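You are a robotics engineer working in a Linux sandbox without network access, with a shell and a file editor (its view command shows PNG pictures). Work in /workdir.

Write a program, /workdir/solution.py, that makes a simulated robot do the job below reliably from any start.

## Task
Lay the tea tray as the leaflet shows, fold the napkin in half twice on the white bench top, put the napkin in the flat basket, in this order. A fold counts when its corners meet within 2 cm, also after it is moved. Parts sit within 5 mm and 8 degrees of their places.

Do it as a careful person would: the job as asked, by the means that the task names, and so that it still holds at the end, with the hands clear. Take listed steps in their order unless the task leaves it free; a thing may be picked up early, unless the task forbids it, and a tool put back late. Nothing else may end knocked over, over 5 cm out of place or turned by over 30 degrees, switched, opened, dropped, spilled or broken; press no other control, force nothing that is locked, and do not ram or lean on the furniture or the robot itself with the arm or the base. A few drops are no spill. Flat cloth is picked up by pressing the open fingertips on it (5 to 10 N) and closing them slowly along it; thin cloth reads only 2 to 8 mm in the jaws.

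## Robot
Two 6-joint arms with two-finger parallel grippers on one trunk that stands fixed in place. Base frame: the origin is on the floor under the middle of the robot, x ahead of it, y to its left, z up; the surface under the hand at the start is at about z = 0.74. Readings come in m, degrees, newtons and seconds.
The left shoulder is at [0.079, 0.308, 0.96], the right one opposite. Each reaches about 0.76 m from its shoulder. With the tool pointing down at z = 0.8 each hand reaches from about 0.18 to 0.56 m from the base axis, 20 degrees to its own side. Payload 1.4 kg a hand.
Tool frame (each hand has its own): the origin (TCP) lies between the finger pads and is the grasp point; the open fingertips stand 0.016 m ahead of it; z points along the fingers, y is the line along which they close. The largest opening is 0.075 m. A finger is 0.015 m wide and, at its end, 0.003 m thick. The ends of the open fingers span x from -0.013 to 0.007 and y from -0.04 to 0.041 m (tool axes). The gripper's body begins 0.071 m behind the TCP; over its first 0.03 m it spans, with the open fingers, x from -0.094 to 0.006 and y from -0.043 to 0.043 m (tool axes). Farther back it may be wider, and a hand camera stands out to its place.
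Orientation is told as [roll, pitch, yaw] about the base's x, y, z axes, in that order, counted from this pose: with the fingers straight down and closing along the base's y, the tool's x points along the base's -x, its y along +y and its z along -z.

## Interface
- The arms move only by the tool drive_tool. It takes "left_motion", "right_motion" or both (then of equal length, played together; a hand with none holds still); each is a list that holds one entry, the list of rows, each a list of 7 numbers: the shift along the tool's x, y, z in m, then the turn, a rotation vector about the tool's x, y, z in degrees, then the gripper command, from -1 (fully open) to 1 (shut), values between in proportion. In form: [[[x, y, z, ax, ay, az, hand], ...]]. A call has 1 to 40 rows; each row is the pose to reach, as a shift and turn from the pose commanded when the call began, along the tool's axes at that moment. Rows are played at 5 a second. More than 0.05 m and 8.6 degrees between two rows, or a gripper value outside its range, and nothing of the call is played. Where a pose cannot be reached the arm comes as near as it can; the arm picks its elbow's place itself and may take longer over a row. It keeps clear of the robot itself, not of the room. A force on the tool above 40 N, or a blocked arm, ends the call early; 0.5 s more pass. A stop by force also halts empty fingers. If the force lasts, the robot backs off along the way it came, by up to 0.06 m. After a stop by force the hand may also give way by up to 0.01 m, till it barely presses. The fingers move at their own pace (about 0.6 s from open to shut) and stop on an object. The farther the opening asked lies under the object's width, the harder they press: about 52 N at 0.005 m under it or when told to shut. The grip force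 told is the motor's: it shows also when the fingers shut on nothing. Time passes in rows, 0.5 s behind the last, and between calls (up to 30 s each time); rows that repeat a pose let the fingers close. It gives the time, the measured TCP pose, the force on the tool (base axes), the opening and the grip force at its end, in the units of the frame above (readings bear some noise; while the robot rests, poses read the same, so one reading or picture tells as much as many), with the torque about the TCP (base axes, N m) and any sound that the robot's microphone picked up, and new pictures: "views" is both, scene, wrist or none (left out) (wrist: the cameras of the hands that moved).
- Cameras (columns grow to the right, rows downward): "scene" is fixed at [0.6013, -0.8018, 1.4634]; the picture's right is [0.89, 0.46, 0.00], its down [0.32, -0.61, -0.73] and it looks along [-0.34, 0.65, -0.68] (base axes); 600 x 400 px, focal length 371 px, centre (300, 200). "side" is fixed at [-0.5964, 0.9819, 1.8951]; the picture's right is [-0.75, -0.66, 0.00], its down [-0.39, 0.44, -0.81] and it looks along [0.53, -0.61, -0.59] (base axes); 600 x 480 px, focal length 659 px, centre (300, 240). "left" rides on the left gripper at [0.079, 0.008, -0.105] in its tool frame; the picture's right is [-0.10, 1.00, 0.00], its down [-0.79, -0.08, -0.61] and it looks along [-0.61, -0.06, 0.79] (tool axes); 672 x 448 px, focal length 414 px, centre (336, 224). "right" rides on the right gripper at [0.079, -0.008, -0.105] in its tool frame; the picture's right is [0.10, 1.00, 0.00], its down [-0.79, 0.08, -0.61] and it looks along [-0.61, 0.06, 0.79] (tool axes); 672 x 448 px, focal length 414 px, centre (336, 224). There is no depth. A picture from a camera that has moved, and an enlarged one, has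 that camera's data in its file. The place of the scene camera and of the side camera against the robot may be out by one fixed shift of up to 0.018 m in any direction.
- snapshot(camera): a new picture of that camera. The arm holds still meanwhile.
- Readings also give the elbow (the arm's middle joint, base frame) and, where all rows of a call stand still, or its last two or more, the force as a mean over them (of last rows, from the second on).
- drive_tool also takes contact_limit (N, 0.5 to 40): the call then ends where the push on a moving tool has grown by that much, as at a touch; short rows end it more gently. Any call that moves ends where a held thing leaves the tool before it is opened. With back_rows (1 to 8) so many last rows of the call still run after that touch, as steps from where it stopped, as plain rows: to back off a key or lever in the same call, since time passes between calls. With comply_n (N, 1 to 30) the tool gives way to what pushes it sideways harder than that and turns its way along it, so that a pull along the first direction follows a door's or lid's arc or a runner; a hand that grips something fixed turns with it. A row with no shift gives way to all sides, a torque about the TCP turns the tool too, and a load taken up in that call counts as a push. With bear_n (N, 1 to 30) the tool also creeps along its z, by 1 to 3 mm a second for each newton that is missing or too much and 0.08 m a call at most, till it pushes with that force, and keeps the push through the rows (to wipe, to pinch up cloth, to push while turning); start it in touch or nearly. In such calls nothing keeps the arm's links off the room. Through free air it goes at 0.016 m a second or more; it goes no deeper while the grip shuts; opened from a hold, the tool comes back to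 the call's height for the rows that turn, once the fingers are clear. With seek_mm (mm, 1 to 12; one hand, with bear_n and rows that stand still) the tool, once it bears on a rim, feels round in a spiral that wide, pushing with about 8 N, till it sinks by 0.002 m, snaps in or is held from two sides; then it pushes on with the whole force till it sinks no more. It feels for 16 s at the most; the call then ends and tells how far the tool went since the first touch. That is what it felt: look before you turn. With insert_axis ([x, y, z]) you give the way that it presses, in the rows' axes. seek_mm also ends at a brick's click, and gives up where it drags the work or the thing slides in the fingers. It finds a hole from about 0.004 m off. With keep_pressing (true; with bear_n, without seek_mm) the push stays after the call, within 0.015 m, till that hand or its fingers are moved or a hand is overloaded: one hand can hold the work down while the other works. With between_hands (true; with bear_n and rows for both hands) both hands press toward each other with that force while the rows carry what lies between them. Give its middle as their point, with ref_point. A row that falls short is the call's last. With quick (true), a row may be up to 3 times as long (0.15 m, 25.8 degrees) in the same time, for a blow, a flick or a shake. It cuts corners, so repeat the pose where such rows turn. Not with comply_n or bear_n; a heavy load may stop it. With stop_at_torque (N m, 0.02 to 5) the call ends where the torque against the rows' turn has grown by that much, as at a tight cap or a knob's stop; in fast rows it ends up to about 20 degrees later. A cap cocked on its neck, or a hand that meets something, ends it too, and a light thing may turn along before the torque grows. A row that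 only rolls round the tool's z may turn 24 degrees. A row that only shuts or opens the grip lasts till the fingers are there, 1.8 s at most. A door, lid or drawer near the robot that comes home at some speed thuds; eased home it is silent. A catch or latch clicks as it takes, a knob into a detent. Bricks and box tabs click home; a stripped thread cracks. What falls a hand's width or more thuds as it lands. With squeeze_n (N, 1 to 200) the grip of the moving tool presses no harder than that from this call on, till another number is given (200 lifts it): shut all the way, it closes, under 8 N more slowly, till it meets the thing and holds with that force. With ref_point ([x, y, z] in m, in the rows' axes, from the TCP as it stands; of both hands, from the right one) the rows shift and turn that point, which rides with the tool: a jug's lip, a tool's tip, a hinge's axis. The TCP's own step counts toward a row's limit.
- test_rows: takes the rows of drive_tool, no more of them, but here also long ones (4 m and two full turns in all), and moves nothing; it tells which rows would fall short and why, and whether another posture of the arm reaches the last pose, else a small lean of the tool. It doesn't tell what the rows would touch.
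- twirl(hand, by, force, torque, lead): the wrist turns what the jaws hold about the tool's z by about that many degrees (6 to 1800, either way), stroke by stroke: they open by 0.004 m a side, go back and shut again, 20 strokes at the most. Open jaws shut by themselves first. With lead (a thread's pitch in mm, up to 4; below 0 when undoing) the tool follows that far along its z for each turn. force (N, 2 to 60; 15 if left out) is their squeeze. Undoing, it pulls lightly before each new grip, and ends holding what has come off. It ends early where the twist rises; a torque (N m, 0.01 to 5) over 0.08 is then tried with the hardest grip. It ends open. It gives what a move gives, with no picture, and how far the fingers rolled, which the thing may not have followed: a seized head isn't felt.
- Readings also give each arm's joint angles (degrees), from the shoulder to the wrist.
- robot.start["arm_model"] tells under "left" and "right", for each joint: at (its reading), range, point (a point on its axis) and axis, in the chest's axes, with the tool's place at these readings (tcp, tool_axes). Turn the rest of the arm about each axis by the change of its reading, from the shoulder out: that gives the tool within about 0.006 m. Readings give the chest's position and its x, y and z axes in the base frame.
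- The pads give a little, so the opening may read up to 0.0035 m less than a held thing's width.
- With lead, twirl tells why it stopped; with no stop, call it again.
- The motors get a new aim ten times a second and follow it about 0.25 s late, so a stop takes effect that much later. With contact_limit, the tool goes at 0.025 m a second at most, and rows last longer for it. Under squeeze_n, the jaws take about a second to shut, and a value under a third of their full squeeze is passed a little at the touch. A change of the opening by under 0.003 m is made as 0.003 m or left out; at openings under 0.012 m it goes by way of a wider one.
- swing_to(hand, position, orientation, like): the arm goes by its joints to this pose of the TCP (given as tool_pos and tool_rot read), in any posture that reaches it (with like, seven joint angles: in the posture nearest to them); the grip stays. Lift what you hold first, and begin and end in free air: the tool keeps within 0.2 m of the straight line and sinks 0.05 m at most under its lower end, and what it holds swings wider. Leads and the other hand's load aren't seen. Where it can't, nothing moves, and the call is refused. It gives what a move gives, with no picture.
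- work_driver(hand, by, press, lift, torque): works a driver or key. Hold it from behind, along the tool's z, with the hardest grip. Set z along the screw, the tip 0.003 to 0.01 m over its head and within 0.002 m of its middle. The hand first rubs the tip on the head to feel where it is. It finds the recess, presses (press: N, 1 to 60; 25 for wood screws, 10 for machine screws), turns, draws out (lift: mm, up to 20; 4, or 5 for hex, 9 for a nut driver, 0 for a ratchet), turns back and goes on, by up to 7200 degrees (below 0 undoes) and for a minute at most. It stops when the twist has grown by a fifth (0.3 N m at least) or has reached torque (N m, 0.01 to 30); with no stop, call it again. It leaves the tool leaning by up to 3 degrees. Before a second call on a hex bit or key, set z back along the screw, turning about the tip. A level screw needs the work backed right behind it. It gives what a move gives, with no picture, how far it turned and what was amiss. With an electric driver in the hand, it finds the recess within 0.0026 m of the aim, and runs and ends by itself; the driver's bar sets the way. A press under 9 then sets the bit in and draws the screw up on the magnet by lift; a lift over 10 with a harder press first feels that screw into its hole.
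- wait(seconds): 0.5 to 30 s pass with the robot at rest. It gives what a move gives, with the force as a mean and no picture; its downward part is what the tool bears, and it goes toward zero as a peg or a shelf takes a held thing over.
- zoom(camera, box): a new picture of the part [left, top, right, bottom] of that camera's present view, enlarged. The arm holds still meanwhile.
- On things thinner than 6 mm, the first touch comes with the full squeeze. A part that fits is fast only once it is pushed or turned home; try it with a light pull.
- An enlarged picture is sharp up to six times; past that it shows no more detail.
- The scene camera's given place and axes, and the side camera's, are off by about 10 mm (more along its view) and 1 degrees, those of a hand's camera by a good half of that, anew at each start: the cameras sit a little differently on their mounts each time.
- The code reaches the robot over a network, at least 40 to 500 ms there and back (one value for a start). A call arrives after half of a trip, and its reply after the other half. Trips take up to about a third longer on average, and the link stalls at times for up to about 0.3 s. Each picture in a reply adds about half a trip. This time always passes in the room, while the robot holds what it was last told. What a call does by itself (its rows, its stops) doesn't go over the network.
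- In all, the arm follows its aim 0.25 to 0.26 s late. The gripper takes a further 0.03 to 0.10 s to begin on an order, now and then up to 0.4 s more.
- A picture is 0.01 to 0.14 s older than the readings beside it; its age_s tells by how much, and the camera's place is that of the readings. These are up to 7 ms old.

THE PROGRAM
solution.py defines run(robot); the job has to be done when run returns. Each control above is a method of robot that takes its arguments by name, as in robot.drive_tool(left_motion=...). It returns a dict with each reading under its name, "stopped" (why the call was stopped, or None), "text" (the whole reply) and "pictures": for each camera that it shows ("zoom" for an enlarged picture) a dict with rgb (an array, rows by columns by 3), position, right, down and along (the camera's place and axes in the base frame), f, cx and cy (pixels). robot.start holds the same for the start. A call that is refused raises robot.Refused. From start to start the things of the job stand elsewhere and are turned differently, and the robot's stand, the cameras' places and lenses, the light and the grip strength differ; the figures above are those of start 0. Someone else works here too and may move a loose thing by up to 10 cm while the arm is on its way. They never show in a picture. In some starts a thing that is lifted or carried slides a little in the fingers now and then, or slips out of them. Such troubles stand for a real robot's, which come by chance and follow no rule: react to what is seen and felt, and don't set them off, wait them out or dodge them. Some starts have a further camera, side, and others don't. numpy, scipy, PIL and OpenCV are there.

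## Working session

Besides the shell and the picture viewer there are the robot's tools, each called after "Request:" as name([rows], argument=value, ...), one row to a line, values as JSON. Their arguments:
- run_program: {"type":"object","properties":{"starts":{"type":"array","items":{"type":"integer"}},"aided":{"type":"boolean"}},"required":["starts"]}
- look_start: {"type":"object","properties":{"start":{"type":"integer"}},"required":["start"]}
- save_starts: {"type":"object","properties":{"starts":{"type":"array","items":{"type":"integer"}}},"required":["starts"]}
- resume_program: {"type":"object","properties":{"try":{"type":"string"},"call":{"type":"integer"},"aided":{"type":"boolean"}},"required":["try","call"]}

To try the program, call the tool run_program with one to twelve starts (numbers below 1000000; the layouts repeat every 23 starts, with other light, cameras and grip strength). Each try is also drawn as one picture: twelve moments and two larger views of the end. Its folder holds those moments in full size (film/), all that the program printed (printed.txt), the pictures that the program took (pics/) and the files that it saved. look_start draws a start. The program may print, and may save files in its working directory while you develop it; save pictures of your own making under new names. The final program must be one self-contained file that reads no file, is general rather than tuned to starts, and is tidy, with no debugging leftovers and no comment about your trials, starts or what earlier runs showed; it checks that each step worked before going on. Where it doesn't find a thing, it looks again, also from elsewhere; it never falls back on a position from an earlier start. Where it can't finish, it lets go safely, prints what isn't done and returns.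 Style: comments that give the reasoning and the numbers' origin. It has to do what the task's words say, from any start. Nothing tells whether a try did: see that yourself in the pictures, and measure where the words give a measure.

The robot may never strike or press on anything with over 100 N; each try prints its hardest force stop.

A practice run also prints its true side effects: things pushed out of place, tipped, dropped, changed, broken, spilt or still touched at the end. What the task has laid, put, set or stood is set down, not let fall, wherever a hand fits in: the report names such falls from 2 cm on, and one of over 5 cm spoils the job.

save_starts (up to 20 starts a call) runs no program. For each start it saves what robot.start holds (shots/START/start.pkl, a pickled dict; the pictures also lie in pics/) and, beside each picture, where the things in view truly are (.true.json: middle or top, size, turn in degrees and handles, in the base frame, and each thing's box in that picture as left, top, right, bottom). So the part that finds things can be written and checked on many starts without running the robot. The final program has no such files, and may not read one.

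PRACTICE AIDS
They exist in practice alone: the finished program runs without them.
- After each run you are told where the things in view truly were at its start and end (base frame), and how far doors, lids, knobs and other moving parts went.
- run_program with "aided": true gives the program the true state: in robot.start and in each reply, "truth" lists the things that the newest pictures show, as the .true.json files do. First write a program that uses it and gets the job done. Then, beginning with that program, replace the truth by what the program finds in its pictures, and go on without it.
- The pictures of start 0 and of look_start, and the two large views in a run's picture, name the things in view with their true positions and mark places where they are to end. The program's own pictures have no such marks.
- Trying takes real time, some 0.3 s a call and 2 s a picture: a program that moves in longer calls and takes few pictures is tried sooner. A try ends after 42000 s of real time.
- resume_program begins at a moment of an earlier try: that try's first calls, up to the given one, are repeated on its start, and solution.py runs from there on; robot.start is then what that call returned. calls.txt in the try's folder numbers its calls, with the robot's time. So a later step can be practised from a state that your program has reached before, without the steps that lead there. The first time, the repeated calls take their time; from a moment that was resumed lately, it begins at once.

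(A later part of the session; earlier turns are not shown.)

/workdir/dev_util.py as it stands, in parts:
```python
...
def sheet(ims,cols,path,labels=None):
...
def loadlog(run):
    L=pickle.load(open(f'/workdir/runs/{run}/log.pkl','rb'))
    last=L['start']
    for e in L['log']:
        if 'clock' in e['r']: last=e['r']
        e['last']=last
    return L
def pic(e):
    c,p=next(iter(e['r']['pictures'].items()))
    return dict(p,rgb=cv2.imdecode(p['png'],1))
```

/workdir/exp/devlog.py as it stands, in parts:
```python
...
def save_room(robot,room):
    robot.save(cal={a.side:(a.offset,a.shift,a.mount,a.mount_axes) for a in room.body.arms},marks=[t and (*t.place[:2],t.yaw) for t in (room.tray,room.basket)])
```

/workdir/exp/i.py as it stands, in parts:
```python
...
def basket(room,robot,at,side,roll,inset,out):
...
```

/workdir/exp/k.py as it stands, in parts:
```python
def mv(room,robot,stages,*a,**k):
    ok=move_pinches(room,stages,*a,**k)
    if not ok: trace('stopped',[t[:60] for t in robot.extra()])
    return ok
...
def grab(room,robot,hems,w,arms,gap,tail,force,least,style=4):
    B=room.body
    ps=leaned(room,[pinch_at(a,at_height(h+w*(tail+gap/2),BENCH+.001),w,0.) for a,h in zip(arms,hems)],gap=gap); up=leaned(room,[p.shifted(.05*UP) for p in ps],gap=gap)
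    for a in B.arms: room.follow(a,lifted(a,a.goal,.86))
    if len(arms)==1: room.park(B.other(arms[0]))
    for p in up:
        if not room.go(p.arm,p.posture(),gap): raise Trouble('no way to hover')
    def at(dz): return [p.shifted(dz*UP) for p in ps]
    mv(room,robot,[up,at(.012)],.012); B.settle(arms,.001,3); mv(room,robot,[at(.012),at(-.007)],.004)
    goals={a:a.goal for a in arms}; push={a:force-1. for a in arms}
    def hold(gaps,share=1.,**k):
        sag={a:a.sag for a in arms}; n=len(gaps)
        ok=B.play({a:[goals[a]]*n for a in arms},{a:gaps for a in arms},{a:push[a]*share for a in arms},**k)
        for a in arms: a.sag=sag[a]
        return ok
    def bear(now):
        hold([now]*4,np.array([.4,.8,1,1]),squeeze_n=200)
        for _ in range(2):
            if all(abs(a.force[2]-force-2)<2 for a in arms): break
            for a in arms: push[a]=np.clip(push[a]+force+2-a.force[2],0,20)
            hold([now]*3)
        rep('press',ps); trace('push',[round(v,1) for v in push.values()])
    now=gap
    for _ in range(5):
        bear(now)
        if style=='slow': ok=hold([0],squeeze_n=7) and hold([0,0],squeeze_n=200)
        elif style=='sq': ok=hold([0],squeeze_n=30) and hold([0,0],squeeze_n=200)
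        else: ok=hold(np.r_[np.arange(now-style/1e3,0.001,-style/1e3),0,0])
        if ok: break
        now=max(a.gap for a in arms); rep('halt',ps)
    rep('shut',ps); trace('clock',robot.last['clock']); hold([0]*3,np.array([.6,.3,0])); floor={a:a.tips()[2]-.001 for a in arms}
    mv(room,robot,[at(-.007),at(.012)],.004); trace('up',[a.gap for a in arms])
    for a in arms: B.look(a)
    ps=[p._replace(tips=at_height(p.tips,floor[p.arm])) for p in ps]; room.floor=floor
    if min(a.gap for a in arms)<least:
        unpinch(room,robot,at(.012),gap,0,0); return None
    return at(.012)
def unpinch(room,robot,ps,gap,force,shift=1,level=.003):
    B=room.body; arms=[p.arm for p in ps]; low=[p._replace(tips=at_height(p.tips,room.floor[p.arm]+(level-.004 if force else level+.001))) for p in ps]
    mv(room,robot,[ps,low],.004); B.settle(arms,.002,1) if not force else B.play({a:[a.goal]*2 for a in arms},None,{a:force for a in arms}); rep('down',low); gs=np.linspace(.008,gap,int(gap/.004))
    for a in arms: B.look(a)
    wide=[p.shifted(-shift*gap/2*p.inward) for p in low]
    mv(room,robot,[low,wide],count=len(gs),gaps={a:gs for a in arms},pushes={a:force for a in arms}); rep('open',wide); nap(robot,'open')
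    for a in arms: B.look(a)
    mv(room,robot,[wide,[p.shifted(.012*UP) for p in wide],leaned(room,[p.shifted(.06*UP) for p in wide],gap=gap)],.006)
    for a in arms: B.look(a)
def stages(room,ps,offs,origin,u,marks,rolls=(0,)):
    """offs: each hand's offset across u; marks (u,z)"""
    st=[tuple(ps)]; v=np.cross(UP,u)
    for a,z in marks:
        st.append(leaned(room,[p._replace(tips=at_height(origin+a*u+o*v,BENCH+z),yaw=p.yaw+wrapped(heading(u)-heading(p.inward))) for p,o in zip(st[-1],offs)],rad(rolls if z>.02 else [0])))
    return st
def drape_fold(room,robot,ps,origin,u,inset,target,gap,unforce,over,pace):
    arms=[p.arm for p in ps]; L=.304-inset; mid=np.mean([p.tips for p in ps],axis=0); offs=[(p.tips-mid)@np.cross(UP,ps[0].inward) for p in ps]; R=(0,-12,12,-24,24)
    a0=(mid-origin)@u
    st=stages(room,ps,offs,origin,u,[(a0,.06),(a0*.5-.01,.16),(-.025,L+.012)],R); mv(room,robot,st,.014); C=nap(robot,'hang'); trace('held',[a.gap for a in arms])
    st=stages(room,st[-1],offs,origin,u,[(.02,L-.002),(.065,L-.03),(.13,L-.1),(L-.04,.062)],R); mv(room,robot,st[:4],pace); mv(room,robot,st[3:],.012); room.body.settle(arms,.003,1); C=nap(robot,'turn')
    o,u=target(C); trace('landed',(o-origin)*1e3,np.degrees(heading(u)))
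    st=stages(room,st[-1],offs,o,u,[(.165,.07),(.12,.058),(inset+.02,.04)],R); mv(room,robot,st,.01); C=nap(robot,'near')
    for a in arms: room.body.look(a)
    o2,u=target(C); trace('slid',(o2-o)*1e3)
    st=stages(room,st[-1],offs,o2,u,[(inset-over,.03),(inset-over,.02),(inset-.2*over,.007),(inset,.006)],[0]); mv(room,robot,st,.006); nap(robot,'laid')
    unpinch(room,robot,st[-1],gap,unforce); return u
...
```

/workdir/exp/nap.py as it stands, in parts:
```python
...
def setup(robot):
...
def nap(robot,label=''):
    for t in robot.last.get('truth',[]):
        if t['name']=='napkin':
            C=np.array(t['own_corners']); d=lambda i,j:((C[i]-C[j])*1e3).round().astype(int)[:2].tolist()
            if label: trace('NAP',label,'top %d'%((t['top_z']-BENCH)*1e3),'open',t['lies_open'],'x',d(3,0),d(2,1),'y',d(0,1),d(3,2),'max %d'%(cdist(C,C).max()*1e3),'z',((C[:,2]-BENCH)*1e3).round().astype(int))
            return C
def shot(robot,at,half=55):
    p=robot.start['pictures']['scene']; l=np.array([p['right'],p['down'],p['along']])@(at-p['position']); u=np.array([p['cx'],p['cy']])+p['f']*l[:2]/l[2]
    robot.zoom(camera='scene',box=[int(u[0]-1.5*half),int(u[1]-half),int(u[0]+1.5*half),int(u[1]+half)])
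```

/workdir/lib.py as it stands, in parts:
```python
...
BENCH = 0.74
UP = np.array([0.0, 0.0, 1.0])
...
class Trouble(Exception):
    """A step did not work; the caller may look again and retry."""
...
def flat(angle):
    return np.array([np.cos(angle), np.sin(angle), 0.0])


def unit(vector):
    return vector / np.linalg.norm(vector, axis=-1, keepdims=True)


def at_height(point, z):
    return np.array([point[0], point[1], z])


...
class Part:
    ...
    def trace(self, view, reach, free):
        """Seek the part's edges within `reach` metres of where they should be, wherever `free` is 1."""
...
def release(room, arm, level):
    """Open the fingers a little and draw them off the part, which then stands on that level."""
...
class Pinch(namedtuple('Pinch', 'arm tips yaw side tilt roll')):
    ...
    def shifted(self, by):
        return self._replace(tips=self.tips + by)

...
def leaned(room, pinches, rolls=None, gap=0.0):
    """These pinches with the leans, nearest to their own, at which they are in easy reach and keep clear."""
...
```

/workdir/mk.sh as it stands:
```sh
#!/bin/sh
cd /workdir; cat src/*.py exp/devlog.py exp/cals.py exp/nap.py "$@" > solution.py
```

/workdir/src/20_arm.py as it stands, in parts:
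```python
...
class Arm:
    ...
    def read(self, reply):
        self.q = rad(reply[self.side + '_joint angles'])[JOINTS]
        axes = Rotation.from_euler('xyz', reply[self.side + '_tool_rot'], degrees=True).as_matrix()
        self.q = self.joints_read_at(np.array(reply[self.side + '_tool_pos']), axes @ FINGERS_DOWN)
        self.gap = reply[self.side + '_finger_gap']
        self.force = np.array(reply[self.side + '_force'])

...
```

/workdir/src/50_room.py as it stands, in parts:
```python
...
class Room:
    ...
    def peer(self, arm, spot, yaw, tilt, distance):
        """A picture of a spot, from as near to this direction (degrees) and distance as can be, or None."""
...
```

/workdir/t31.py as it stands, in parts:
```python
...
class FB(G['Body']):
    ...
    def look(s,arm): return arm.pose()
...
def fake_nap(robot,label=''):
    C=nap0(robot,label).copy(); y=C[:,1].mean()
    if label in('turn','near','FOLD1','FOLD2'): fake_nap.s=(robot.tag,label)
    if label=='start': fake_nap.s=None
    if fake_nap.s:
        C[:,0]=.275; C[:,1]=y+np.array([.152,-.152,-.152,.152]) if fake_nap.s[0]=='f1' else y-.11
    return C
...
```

```bash
cd /workdir; for s in 100 101 102 103 107 108 109 111; do echo == $s; grep -v "NAP start\|NAP near\|slid\|held\| down \| open l" runs/022_start$s/trace.txt | sed 's/ y \[.*max [0-9]*//; s/\[[-0-9.,]*\] roll/roll/g' | cut -c1-140; done
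```

```text
== 100
14 press l 8 roll 0.3 10.8 0.0551 r 8 roll 0.2 9.4 0.0549
14 push [np.float64(0.2), np.float64(2.2)]
15 shut l 8 roll 0.5 10.2 0.0022 r 8 roll 0.6 8.2 0.0022
15 clock 38.8
17 up [0.0022, 0.0022]
20 NAP hang top 272 open 0.12 x [17, -6] [-3, -3] z [241,239,9,13]
23 NAP turn top 81 open 0.76 x [-193, 0] [-195, -3] z [46,48,1,1]
23 landed [4.5,-0.75,0.] -1.3234294612547879
27 NAP laid top 31 open 0.51 x [-55, 2] [-36, -3] z [2,2,1,1]
32 NAP open top 30 open 0.5 x [-35, -4] [-35, -3] z [0,8,1,1]
37 NAP FOLD1 top 29 open 0.52 x [-30, -3] [-28, 0] z [2,2,1,1]
== 101
13 press l 0 roll -0.1 10.1 0.055 r 8 roll -0.2 11.2 0.055
13 push [np.float64(4.1), np.float64(3.4)]
15 shut l 0 roll -0.0 10.5 0.0018 r 8 roll -0.1 11.3 0.0018
15 clock 25.5
17 up [0.0018, 0.0018]
20 NAP hang top 276 open 0.1 x [14, -12] [16, -13] z [233,241,18,9]
23 NAP turn top 84 open 0.72 x [-190, -6] [-182, -15] z [43,49,1,1]
23 landed [17.5,-14.25,0.] 2.464852917991231
27 NAP laid top 27 open 0.51 x [-47, 1] [-37, -5] z [1,2,1,1]
32 NAP open top 20 open 0.53 x [-26, 1] [-36, -1] z [1,2,1,1]
37 NAP FOLD1 top 21 open 0.53 x [-23, 0] [-31, -2] z [3,2,1,1]
== 102
14 press l 8 roll 0.2 13.8 0.0549 r 8 roll -0.1 10.4 0.0549
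14 push [np.float64(0.0), np.float64(0.3)]
15 shut l 8 roll 0.8 12.1 0.0021 r 8 roll 0.4 9.3 0.0018
15 clock 26.3
17 up [0.0018, 0.0018]
20 NAP hang top 272 open 0.12 x [-34, -14] [0, -1] z [252,240,9,15]
23 NAP turn top 81 open 0.75 x [-197, -3] [-187, -5] z [59,51,1,1]
23 landed [10.,-0.25,0.] -0.3794367014189795
27 NAP laid top 26 open 0.54 x [-60, -2] [-48, -5] z [2,2,1,1]
32 NAP open top 19 open 0.55 x [-15, -4] [-14, -8] z [1,2,1,1]
37 NAP FOLD1 top 19 open 0.55 x [-14, -3] [-14, -8] z [2,2,1,1]
== 103
14 press l 8 roll -0.3 12.1 0.055 r 8 roll -0.3 10.7 0.055
14 push [np.float64(0.0), np.float64(0.0)]
16 shut l 8 roll 0.0 12.5 0.0023 r 8 roll 0.5 9.2 0.002
16 clock 30.4
18 up [0.0023, 0.002]
21 NAP hang top 272 open 0.11 x [-33, -5] [-3, 0] z [253,239,8,16]
24 NAP turn top 83 open 0.74 x [-191, 6] [-187, 1] z [58,51,1,1]
24 landed [8.,5.75,0.] -2.275456438254205
28 NAP laid top 26 open 0.54 x [-58, 2] [-44, -4] z [4,2,1,1]
33 NAP open top 20 open 0.55 x [-46, -7] [-40, -5] z [0,1,1,1]
38 NAP FOLD1 top 20 open 0.55 x [-43, -6] [-36, -5] z [1,2,1,1]
== 107
11 press l 8 roll -0.4 11.9 0.045 r 0 roll -0.4 10.2 0.045
11 push [np.float64(1.9), np.float64(5.8)]
13 shut l 8 roll 0.2 11.0 0.0019 r 0 roll -0.2 9.6 0.0018
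13 clock 22.9
15 up [0.0018, 0.0018]
18 NAP hang top 278 open 0.13 x [-2, -23] [27, -39] z [262,252,30,1]
20 NAP turn top 77 open 0.75 x [-215, -28] [-168, -42] z [63,51,6,1]
20 landed [16.,-26.75,0.] 6.934348901269554
24 NAP laid top 27 open 0.51 x [-39, 0] [-39, -20] z [5,1,1,1]
29 NAP open top 28 open 0.49 x [-37, 0] [-40, -17] z [1,1,1,1]
34 NAP FOLD1 top 25 open 0.49 x [-29, -1] [-27, -11] z [1,2,1,1]
== 108
13 press l 8 roll -0.1 11.7 0.045 r 8 roll -0.0 11.5 0.045
13 push [np.float64(1.3), np.float64(0.4)]
14 halt l 8 roll -0.7 0.6 0.0138 r 8 roll 0.3 1.3 0.013
17 press l 8 roll -0.0 12.0 0.0138 r 8 roll 0.1 12.3 0.013
17 push [np.float64(0.0), np.float64(0.0)]
18 shut l 8 roll 0.5 10.3 0.0 r 8 roll 0.8 10.5 0.0018
18 clock 30.0
20 up [0.0, 0.0018]
26 NAP open top 18 open 1.0 x [300, -29] [265, -34] z [1,1,1,1]
42 press l 0 roll 0.4 11.4 0.045 r 16 roll -0.2 14.2 0.0445
42 push [np.float64(2.4), np.float64(0.0)]
43 shut l 0 roll 0.2 9.9 0.0 r 16 roll 0.8 13.3 0.0016
43 clock 63.1
45 up [0.0, 0.0016]
52 NAP open top 18 open 0.99 x [299, -40] [266, -49] z [1,2,1,1]
57 GAVE UP missed
== 109
13 press l 0 roll -0.2 11.0 0.065 r 8 roll -0.5 10.5 0.0648
13 push [np.float64(4.9), np.float64(1.9)]
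15 shut l 0 roll 0.1 11.2 0.0019 r 8 roll 0.4 9.5 0.0089
15 clock 24.0
17 up [0.0019, 0.0089]
20 NAP hang top 266 open 0.19 x [55, -9] [23, -20] z [229,246,2,1]
23 NAP turn top 81 open 0.72 x [-155, -8] [-200, -14] z [49,61,1,1]
23 landed [8.,-8.5,0.] -7.004647241294463
27 NAP laid top 26 open 0.54 x [-43, 8] [-83, 12] z [1,6,1,1]
32 NAP open top 19 open 0.54 x [-3, -10] [-71, 8] z [0,2,0,0]
37 NAP FOLD1 top 20 open 0.54 x [0, -12] [-69, 8] z [3,4,-1,1]
== 111
13 press l 8 roll 0.2 10.9 0.055 r 8 roll -0.2 10.8 0.055
13 push [np.float64(3.3), np.float64(4.8)]
15 shut l 8 roll 0.3 10.0 0.0086 r 8 roll -0.2 10.2 0.0024
15 clock 26.9
17 up [0.0019, 0.0024]
20 NAP hang top 284 open 0.14 x [13, 0] [5, -20] z [253,255,19,20]
23 NAP turn top 81 open 0.72 x [-172, -7] [-192, -21] z [58,54,1,1]
23 landed [25.,-11.75,0.] -6.2753530943955
27 NAP laid top 26 open 0.5 x [-56, 15] [-57, -10] z [2,1,1,1]
32 NAP open top 29 open 0.51 x [-56, 6] [-55, -12] z [0,2,1,1]
37 NAP FOLD1 top 30 open 0.53 x [-50, 1] [-54, -12] z [2,2,1,1]
```

```bash
cd /workdir && python3 - <<'E'
import subprocess
from dev_util import *
ims=[];lab=[]
for s in(100,101,102,103,107,111):
    L=loadlog(f'022_start{s}'); es=[e for e in L['log'] if e['r'].get('pictures')]
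    for i in(0,1,5,7,8,9):
        e=es[i]; im=pic(e)['rgb'][::-1,::-1][130:,:]; ims.append(cv2.resize(im,None,fx=.47,fy=.47,interpolation=cv2.INTER_AREA)); lab.append(f"{s} {e['n']}{e['args']['camera'][0]}")
sheet(ims,6,'v/a.png',lab)
E
```

```text
(no output)
```

View /workdir/v/a.png

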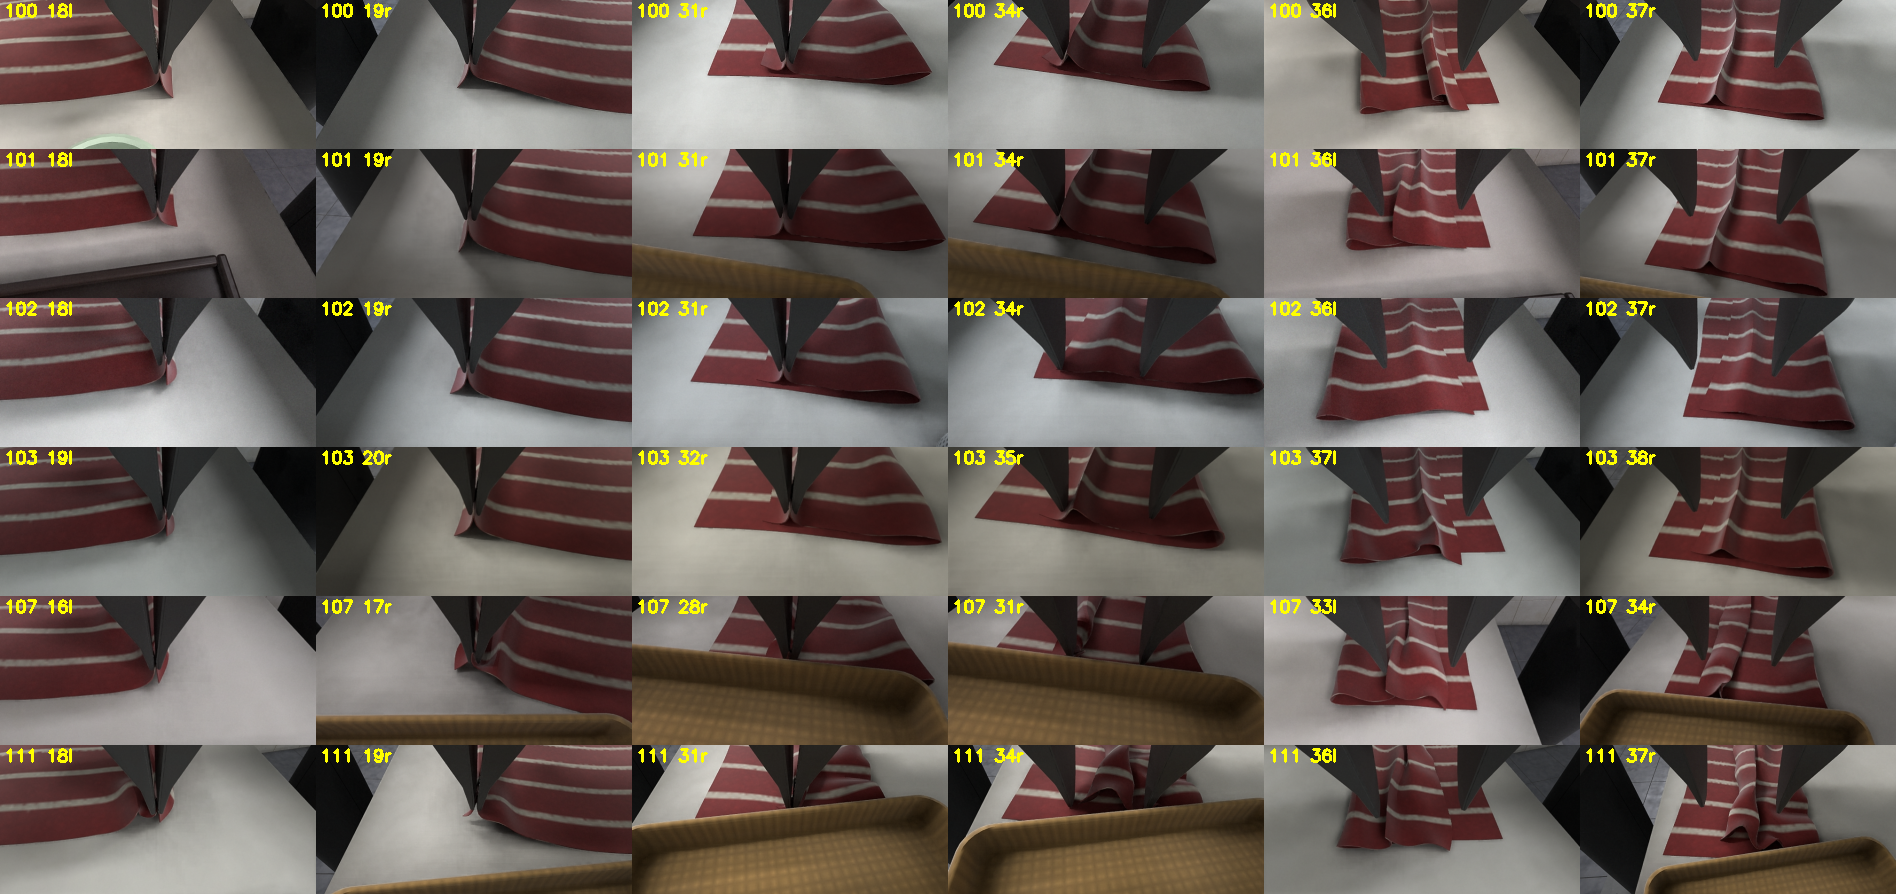

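```bash
cd /workdir
grep " down \| open l\|shut" runs/022_start102/trace.txt runs/022_start101/trace.txt | cut -c1-200; python3 - <<'E'
from dev_util import *
ims=[];lab=[]
for s,ii in((102,(4,6,8,5,7,9)),(101,(4,6,8,5,7,9))):
    L=loadlog(f'022_start{s}'); es=[e for e in L['log'] if e['r'].get('pictures')]
    for i in ii:
        e=es[i]; im=pic(e)['rgb'][::-1,::-1][150:380,60:620]; ims.append(im); lab.append(f"{s} {e['n']}{e['args']['camera'][0]}")
sheet(ims,3,'v/a.png',lab)
E
```

```text
runs/022_start102/trace.txt:15 shut l 8 [1.7,3.4,2.1] roll 0.8 12.1 0.0021 r 8 [-1.4,2.8,-1.5] roll 0.4 9.3 0.0018
runs/022_start102/trace.txt:29 down l 8 [-0.,-0.9,-0.1] roll -0.2 0.9 0.0018 r 8 [-0.5,-1.3,-1.4] roll -0.3 2.5 0.0018
runs/022_start102/trace.txt:32 open l 8 [-2.5,0.9,-0.9] roll 0.2 -0.4 0.0552 r 8 [2.2,-1.4,-0.9] roll -0.2 0.4 0.0552
runs/022_start101/trace.txt:15 shut l 0 [0.8,-0.6,0.8] roll -0.0 10.5 0.0018 r 8 [0.3,0.6,-4.] roll -0.1 11.3 0.0018
runs/022_start101/trace.txt:29 down l 8 [-0.2,-0.6,2.9] roll -0.0 8.6 0.0018 r 8 [-1.,1.7,2.] roll 0.8 6.6 0.0018
runs/022_start101/trace.txt:32 open l 8 [1.4,9.7,4.2] roll 1.7 4.3 0.0552 r 8 [-1.,12.8,3.8] roll 2.8 6.2 0.0552
```

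View /workdir/v/a.png

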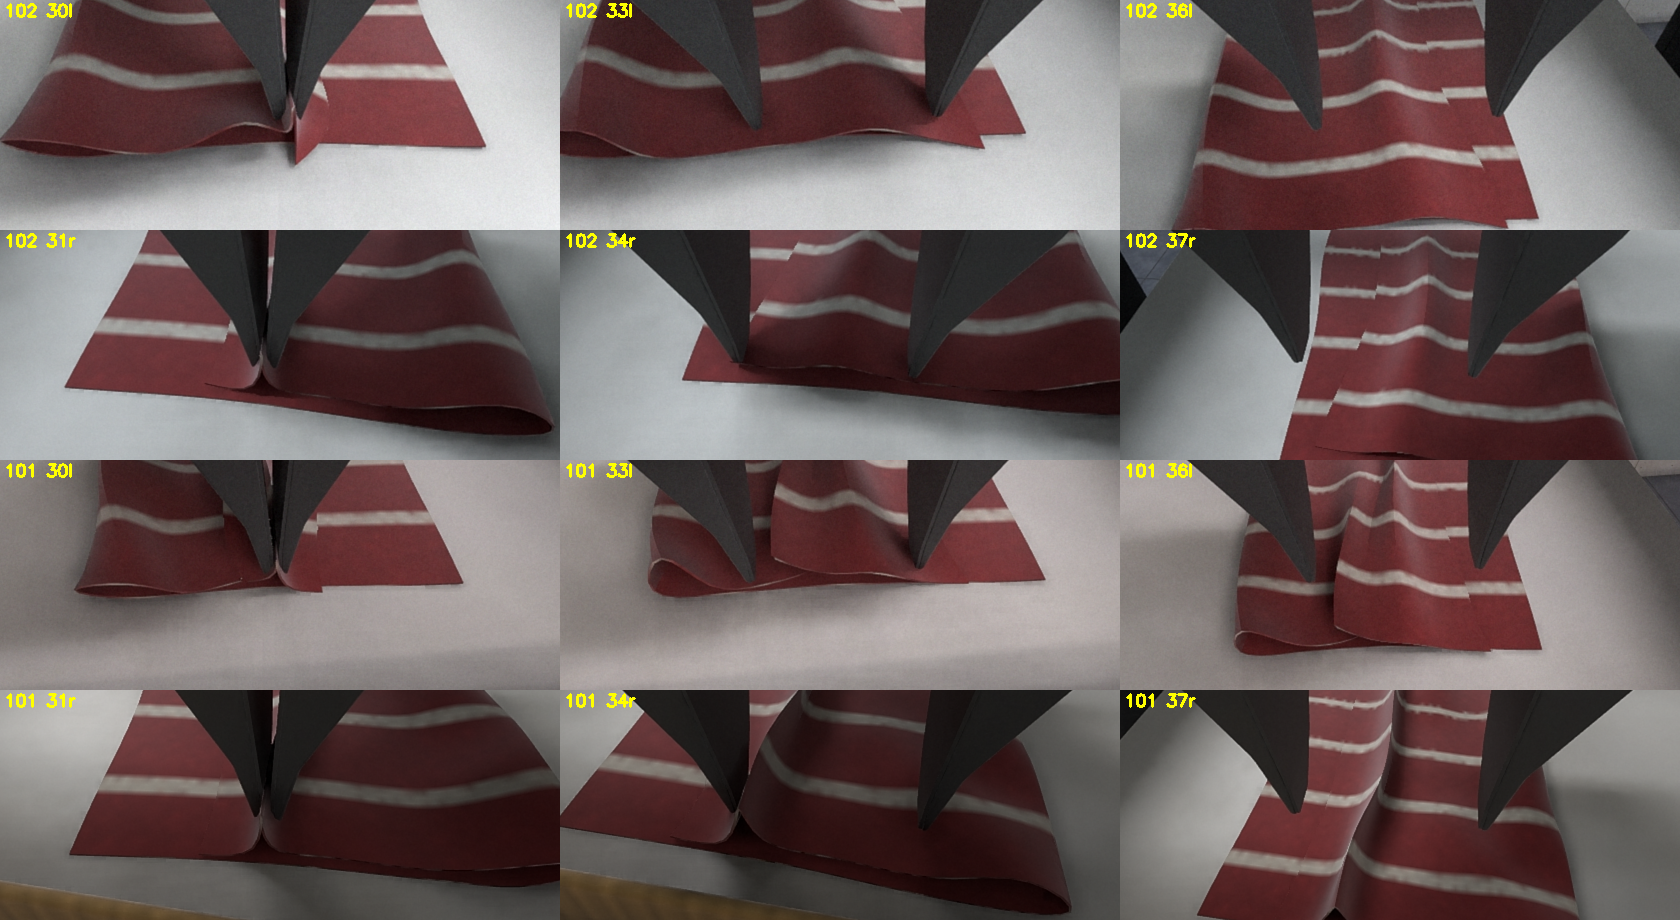

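```bash
cd /workdir && sed -n 8,87p exp/h.py | cut -c1-260
```

```text
    B=room.body; inset/=1e3; out/=1e3; depth/=1e3; gap=inset+out
    ps=[pinch_at(a,at_height(h+w*(inset-gap/2),BENCH+.001),w,rad(roll)) for a,h,w in zip(arms,hems,inwards)]
    ps=leaned(room,ps,gap=gap); up=leaned(room,[p.shifted(.05*UP) for p in ps],gap=gap)
    for a in B.arms: room.follow(a,lifted(a,a.goal,.9))
    room.park(B.other(arms[0]))
    for p in up:
        if not room.go(p.arm,p.posture(),gap): raise Trouble('no way to hover')
    def at(dz,shift=0): return [p.shifted(dz*UP+stay*shift*p.inward) for p in ps]
    def rep(s): trace(s,*[x for p in ps for x in (p.arm.side[0],int(np.degrees(p.tilt)),((tips_of(p.arm)-p.tips)@np.c_[np.cross(p.inward,UP),p.inward,UP]*1e3).round(1),p.arm.force[2],p.arm.gap)])
    mv(room,robot,[up,at(.012)],.012); B.settle(arms,.001,3)
    mv(room,robot,[at(.012),at(-depth),at(-depth)],.004); rep('press')
    before=at(-depth); ps=[p._replace(tips=at_height(p.tips,tips_of(p.arm)[2])) for p in ps]
    mv(room,robot,[before,at(-depth),at(-depth)],.004)
    now=gap
    for _ in range(4):
        gs=np.r_[np.arange(now-.004,0.001,-.004),0]
        if mv(room,robot,[at(-depth,(gap-now)/2),at(-depth,gap/2)],count=len(gs),gaps={a:gs for a in arms},squeeze_n=200): break
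        now=max(a.gap for a in arms); rep('halt')
    B.play({a:[a.goal]*2 for a in arms},{a:0 for a in arms}); rep('shut')
    for a in arms: B.look(a)
    mv(room,robot,[at(-depth,gap/2),at(.003,gap/2),at(.02,gap/2)],.006); trace('up',[a.gap for a in arms])
    if min(a.gap for a in arms)<.0005: raise Trouble('missed')
    return at(.02,gap/2)
def letgo(room,robot,ps,spread=0):
    B=room.body; arms=[p.arm for p in ps]; trace('held',[a.gap for a in arms]); gap=.02
    if spread:
        gap=spread/1e3; low=[p._replace(tips=at_height(p.tips,BENCH-.001)) for p in ps]; low=leaned(room,low,rad([0,4]),gap); mv(room,robot,[ps,low],.004)
        ps=[p.shifted(-gap/2*p.inward) for p in low]; gs=np.arange(.008,gap+.001,.004); mv(room,robot,[low,ps],count=len(gs),gaps={a:gs for a in arms}); trace('spread',[(a.force[2],round(tips_of(a)[2],4)) for a in arms])
    B.play({a:[a.goal]*3 for a in arms},{a:gap for a in arms})
    mv(room,robot,[ps,leaned(room,[p.shifted(.05*UP) for p in ps],AIR_ROLLS,gap)],.012)
def side_toward(thing,w): return max((s*thing.axes[:,i] for s in(1,-1) for i in(0,1)),key=lambda v:v@w)
def halve(room,robot,cloth,left,way,end,roll,inset,out,depth,drag,spread):
    B=room.body; left=side_toward(cloth,left); sides=[left,-left]; drag/=1e3
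    ps=grab(room,robot,[cloth.middle_of_side(s) for s in sides],[-s for s in sides],B.arms,roll,inset,out,depth)
    m=at_height(np.mean([p.tips for p in ps],axis=0),BENCH); ang=wrapped(way+np.pi/2-heading(ps[0].tips-ps[1].tips)); w=flat(way)
    st=drape(room,ps,[(m+.17*UP,0),(at_height(end-(.165+drag)*w,BENCH+.173),ang)]); mv(room,robot,st); shot(robot,end-.17*w+.08*UP); nap(robot,'hanging')
    st=drape(room,st[-1],[(at_height(end,BENCH+.010),0)]); mv(room,robot,st); nap(robot,'laid')
    letgo(room,robot,st[-1],spread)
    return end-.075*w
def flap(room,robot,cloth,way,roll,inset,out,depth,spread):
    B=room.body; way=side_toward(cloth,way); hem,far=cloth.middle_of_side(-way),cloth.middle_of_side(way); arm=min(B.arms,key=lambda a:max(a.bearing(h)[1] for h in(hem,far)))
    ps=grab(room,robot,[hem],[way],[arm],roll,inset,out,depth); g=at_height(ps[0].tips,BENCH); end=far-way*inset*.7e-3
    st=drape(room,ps,[(g+(end-g)*t+h*UP,0) for t,h in((.1,.06),(.3,.10),(.5,.115))]); mv(room,robot,st); shot(robot,(g+end)/2+.05*UP)
    st=drape(room,st[-1],[(g+(end-g)*t+h*UP,0) for t,h in((.7,.10),(.9,.06),(1,.012))]); mv(room,robot,st); letgo(room,robot,st[-1],spread)
    return end-.07*way
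def middle(room,robot,cloth,way,gap,drag):
    B=room.body; way=side_toward(cloth,way); c=(cloth.middle_of_side(-way)+cloth.middle_of_side(way))/2; arm=B.right if c[1]<0 else B.left
    ps=grab(room,robot,[c],[way],[arm],0,gap/2,gap/2,8,0); g=at_height(ps[0].tips,BENCH); end=g+.075*way
    st=drape(room,ps,[(g+.16*UP,0),(end-(.16+drag/1e3)*way+.16*UP,0)]); mv(room,robot,st); shot(robot,g-.09*way+.08*UP); nap(robot,'hanging')
    st=drape(room,st[-1],[(end+.012*UP,0)]); mv(room,robot,st); letgo(room,robot,st[-1])
    return g
def basket(room,robot,cloth,side,roll,inset,out,depth):
    B=room.body; side=side_toward(cloth,side)
    ps=grab(room,robot,[cloth.middle_of_side(side)],[-side],[B.right],roll,inset,out,depth); g=at_height(ps[0].tips,BENCH)
    way=side_toward(room.basket,np.array([0,-1,0])); b=room.basket.place; ang=wrapped(heading(way)+np.pi/2-ps[0].yaw)
    st=drape(room,ps,[(g+.06*UP-.02*side,0),(g+.17*UP-.05*side,0),(b-.12*way+.19*UP,ang)]); mv(room,robot,st,.02); shot(robot,b-.12*way+.1*UP); nap(robot,'hanging')
    st=drape(room,st[-1],[(b+.052*way+.02*UP,0)]); mv(room,robot,st); letgo(room,robot,st[-1])
def top(room,robot,at):
    t=robot.tag; robot.tag='top'; arm=min(room.body.arms,key=lambda a:a.bearing(at)[1]); room.peer(arm,at,0,0,.36); robot.tag=t
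def run(robot):
    robot,room,n=setup(robot); B=room.body; room.parts=[]
    #        f1: roll inset out depth drag spread | f2: kind roll inset out spread | b: roll inset out
    V={'100':(1,35,5,8,20,0,'c',2,28,5,0,3,40,0),'101':(0,40,-5,8,20,36,'f',0,42,-7,0,0,45,-8),'102':(2,35,10,8,20,36,'m',0,40,10,0,9,35,10),
       '103':(1,45,0,8,20,0,'m',0,60,10,0,0,50,-5),'104':(2,30,5,8,20,0,'f',4,35,5,0,6,35,5),'106':(0,45,-5,8,0,40,'f',0,55,-8,0,0,50,-10),
       '107':(1.5,35,5,8,0,36,'f',2,40,0,40,0,45,-8),'108':(3,30,3,10,20,0,'c',6,28,6,0,12,32,10),'109':(1,40,0,8,20,40,'f',6,32,8,0,5,40,5),
       '111':(0,35,0,8,20,0,'c',0,30,-2,0,0,40,-5),'112':(2,40,5,8,20,40,'m',0,50,30,0,8,40,10),'2':(1,30,0,8,20,0,'c',4,28,3,0,4,35,0)}[n]
    try:
        C=nap(robot,'start'); robot.tag='f1'; cloth=find_napkin(room,at_height(C.mean(0),BENCH)); cy=cloth.middle[1]; th=rad(45 if cy<0.01 else -45)*(V[6]=='c')
        at=halve(room,robot,cloth,np.array([0,1.,0]),th,np.array([.41,cy,BENCH])+.076*flat(th)*(V[6]=='c')+.06*flat(0)*(V[6]!='c'),*V[:6]); nap(robot,'FOLD1')
        robot.tag='f2'; cloth=find_napkin(room,at); trace('size',cloth.size,cloth.middle); way=flat(0)
        if V[6]=='c': at=halve(room,robot,cloth,flat(th)*np.sign(th),0,np.array([.45,np.clip(-.05,cy-.05,cy+.05),BENCH]),*V[7:10],8,5,V[10])
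        elif V[6]=='m': at=middle(room,robot,cloth,np.array([0,-1,0]),V[8],V[9]); way=np.array([0,-1,0])
        else: at=flap(room,robot,cloth,np.array([0,-1,0]),*V[7:10],8,V[10]); way=np.array([0,1,0])
        nap(robot,'FOLD2'); robot.tag='b'; cloth=find_napkin(room,at); trace('size',cloth.size,cloth.middle)
        basket(room,robot,cloth,way,*V[11:14],8); nap(robot,'BASKET')
        room.peer(B.right,room.basket.place,30,0,.3)
    except Trouble as e: print('GAVE UP',robot.tag,e); trace('GAVE UP',e)
    except Exception:
        import traceback; trace(traceback.format_exc()); print('CRASH')
    finally: save_room(robot,room)
```

```bash
cd /workdir
python3 - <<'E'
s=open('exp/k.py').read()
head=s[:s.index('def unpinch')]
head=head.replace("push={a:force-1. for a in arms}","push={a:2. for a in arms}").replace("[round(v,1) for v in push.values()]","[round(float(v),1) for v in push.values()]").replace("unpinch(room,robot,at(.012),gap,0,0)","unpinch(room,robot,at(.012),gap,0,.003)").replace("; trace('clock',robot.last['clock'])","")
st=s[s.index('def stages'):s.index('def drape_fold')]
open('exp/m.py','w').write(head+'''def unpinch(room,robot,ps,gap,shift,level):
    B=room.body; arms=[p.arm for p in ps]; low=[p._replace(tips=at_height(p.tips,room.floor[p.arm]+level)) for p in ps]
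    mv(room,robot,[ps,low],.004); gs=np.linspace(.012,gap,int(gap/.006))
    wide=[p.shifted(-shift*gap/2*p.inward) for p in low]
    mv(room,robot,[low,wide],count=len(gs),gaps={a:gs for a in arms})
    mv(room,robot,[wide,[p.shifted(.02*UP) for p in wide],leaned(room,[p.shifted(.07*UP) for p in wide],gap=gap)],.008)
    for a in arms: B.look(a)
'''+st+'''
def lay(room,robot,ps,origin,w,L,pace,drag,floor=0.,level=.006,gap=.045):
    """origin: where the hems are to lie; w: inward (hand moves toward -w)"""
    arms=[p.arm for p in ps]; mid=np.mean([p.tips for p in ps],axis=0); offs=[(p.tips-mid)@np.cross(UP,ps[0].inward) for p in ps]; R=(0,-12,12,-24,24)
    top=L+.014+(.03 if floor else 0)
    st=stages(room,ps,offs,mid,ps[0].inward,[(0,.06),(0,top)],R); st+=stages(room,st[-1],offs,origin,w,[(.02+drag if not floor else -.005,top)],R)[1:]; mv(room,robot,st,.014); nap(robot,'hang'); trace('held',[a.gap for a in arms]); shot(robot,origin+.07*UP,60)
    marks=[(-.02+drag,L-.002),(-.055+drag,L-.03),(-L+.025+drag,.045),(-L+.01,.018),(-L,.01)] if not floor else [(-.005,L+.012),(-.03,L-.004),(-.055,L-.035),(-L+.012,.025),(-L,.012)]
    st=stages(room,st[-1],offs,origin,w,[(a,z+floor) for a,z in marks],R); mv(room,robot,st[:3],pace); mv(room,robot,st[2:],.008); nap(robot,'laid')
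    for a in arms: room.body.look(a)
    unpinch(room,robot,st[-1],gap,1,level+floor)
def run(robot):
    robot,room,n=setup(robot); B=room.body
    # f1: gap style dir pace drag | f2: gap style share pace drag | b: gap tail
    V={'100':((55,'slow',1,20,10),(55,'slow',.5,20,10),(55,-20)),'102':((55,'sq',-1,12,10),(55,'sq',.5,12,10),(55,8)),
       '107':((55,8,-1,30,25),(55,8,.35,30,25),(45,-10)),'111':((42,'slow',1,20,25),(75,'slow',.5,20,25),(65,-8))}[n]
    try:
        robot.tag='f1'; gap,style,d,pace,drag=V[0]; gap/=1e3
        for k in range(2):
            C=nap(robot,'start'); w=-d*unit(at_height((C[[3,2]]-C[[0,1]]).mean(0),0)); v=unit(at_height((C[[0,3]]-C[[1,2]]).mean(0),0))
            ps=grab(room,robot,np.array([C[[0,3]].mean(0)-.024*v,C[[1,2]].mean(0)+.024*v]),w,B.arms,gap,-gap/2,8,.0005,style)
            if ps: break
        else: raise Trouble('missed')
        u1=d*flat(0); lay(room,robot,ps,at_height([.37-d*.076,C[:,1].mean()],BENCH),-u1,.133,pace/1e3,drag/1e3); C=nap(robot,'FOLD1'); shot(robot,C.mean(0)+.07*u1)
        robot.tag='f2'; gap,style,share,pace,drag=V[1]; gap/=1e3
        for k in range(2):
            C=nap(robot); w=-unit(at_height((C[[0,3]]-C[[1,2]]).mean(0),0)); u1=d*np.cross(UP,w); c=C.mean(0)+.15*(1-share)*u1
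            ps=grab(room,robot,[c],w,[B.right],gap,-gap/2,8,.002,style)
            if ps: break
        else: raise Trouble('missed')
        lay(room,robot,ps,at_height([.37,c[1]-.09],BENCH),flat(-np.pi/2),.133,pace/1e3,drag/1e3,level=.008); C=nap(robot,'FOLD2'); shot(robot,C.mean(0)+.07*u1+[0,.07,0])
        robot.tag='b'; gap,tail=V[2]; gap/=1e3; tail/=1e3; w=flat(-np.pi/2)
        for k in range(2):
            C=nap(robot); hem=C.mean(0)+d*.074*flat(0)-.148*w
            ps=grab(room,robot,[hem],w,[B.right],gap,tail,8,.003,'slow')
            if ps: break
        else: raise Trouble('missed')
        b=room.basket; w=max((s*b.axes[:,i] for s in(1,-1) for i in(0,1)),key=lambda v:v@w)
        lay(room,robot,ps,at_height(b.place,BENCH)+.072*w,w,.152-gap-tail+.005,.012,0,floor=.006,level=.008); nap(robot,'BASKET')
        room.peer(B.right,room.basket.place,30,0,.3)
    except Trouble as e: print('GAVE UP',robot.tag,e); trace('GAVE UP',e)
    except Exception:
        import traceback; trace(traceback.format_exc()); print('CRASH')
    finally: save_room(robot,room)
''')
s=open('t31.py').read()
s=s.replace("C[:,0]=.275; C[:,1]=y+np.array([.152,-.152,-.152,.152]) if fake_nap.s[0]=='f1' else y-.11","C[:,0]=.37-.076*(-1 if n in('102','107') else 1); C[:,1]=y+np.array([.152,-.152,-.152,.152]) if fake_nap.s[0]=='f1' else y-.09")
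open('t31.py','w').write(s)
E
./mk.sh exp/m.py && python3 t31.py 100,102,107,111
```

```text
100  rows 564 arms apart 0.038
102  rows 555 arms apart 0.044
107 GAVE UP f2 the right arm does not reach that far
 rows 361 arms apart 0.038
111  rows 562 arms apart 0.042
```

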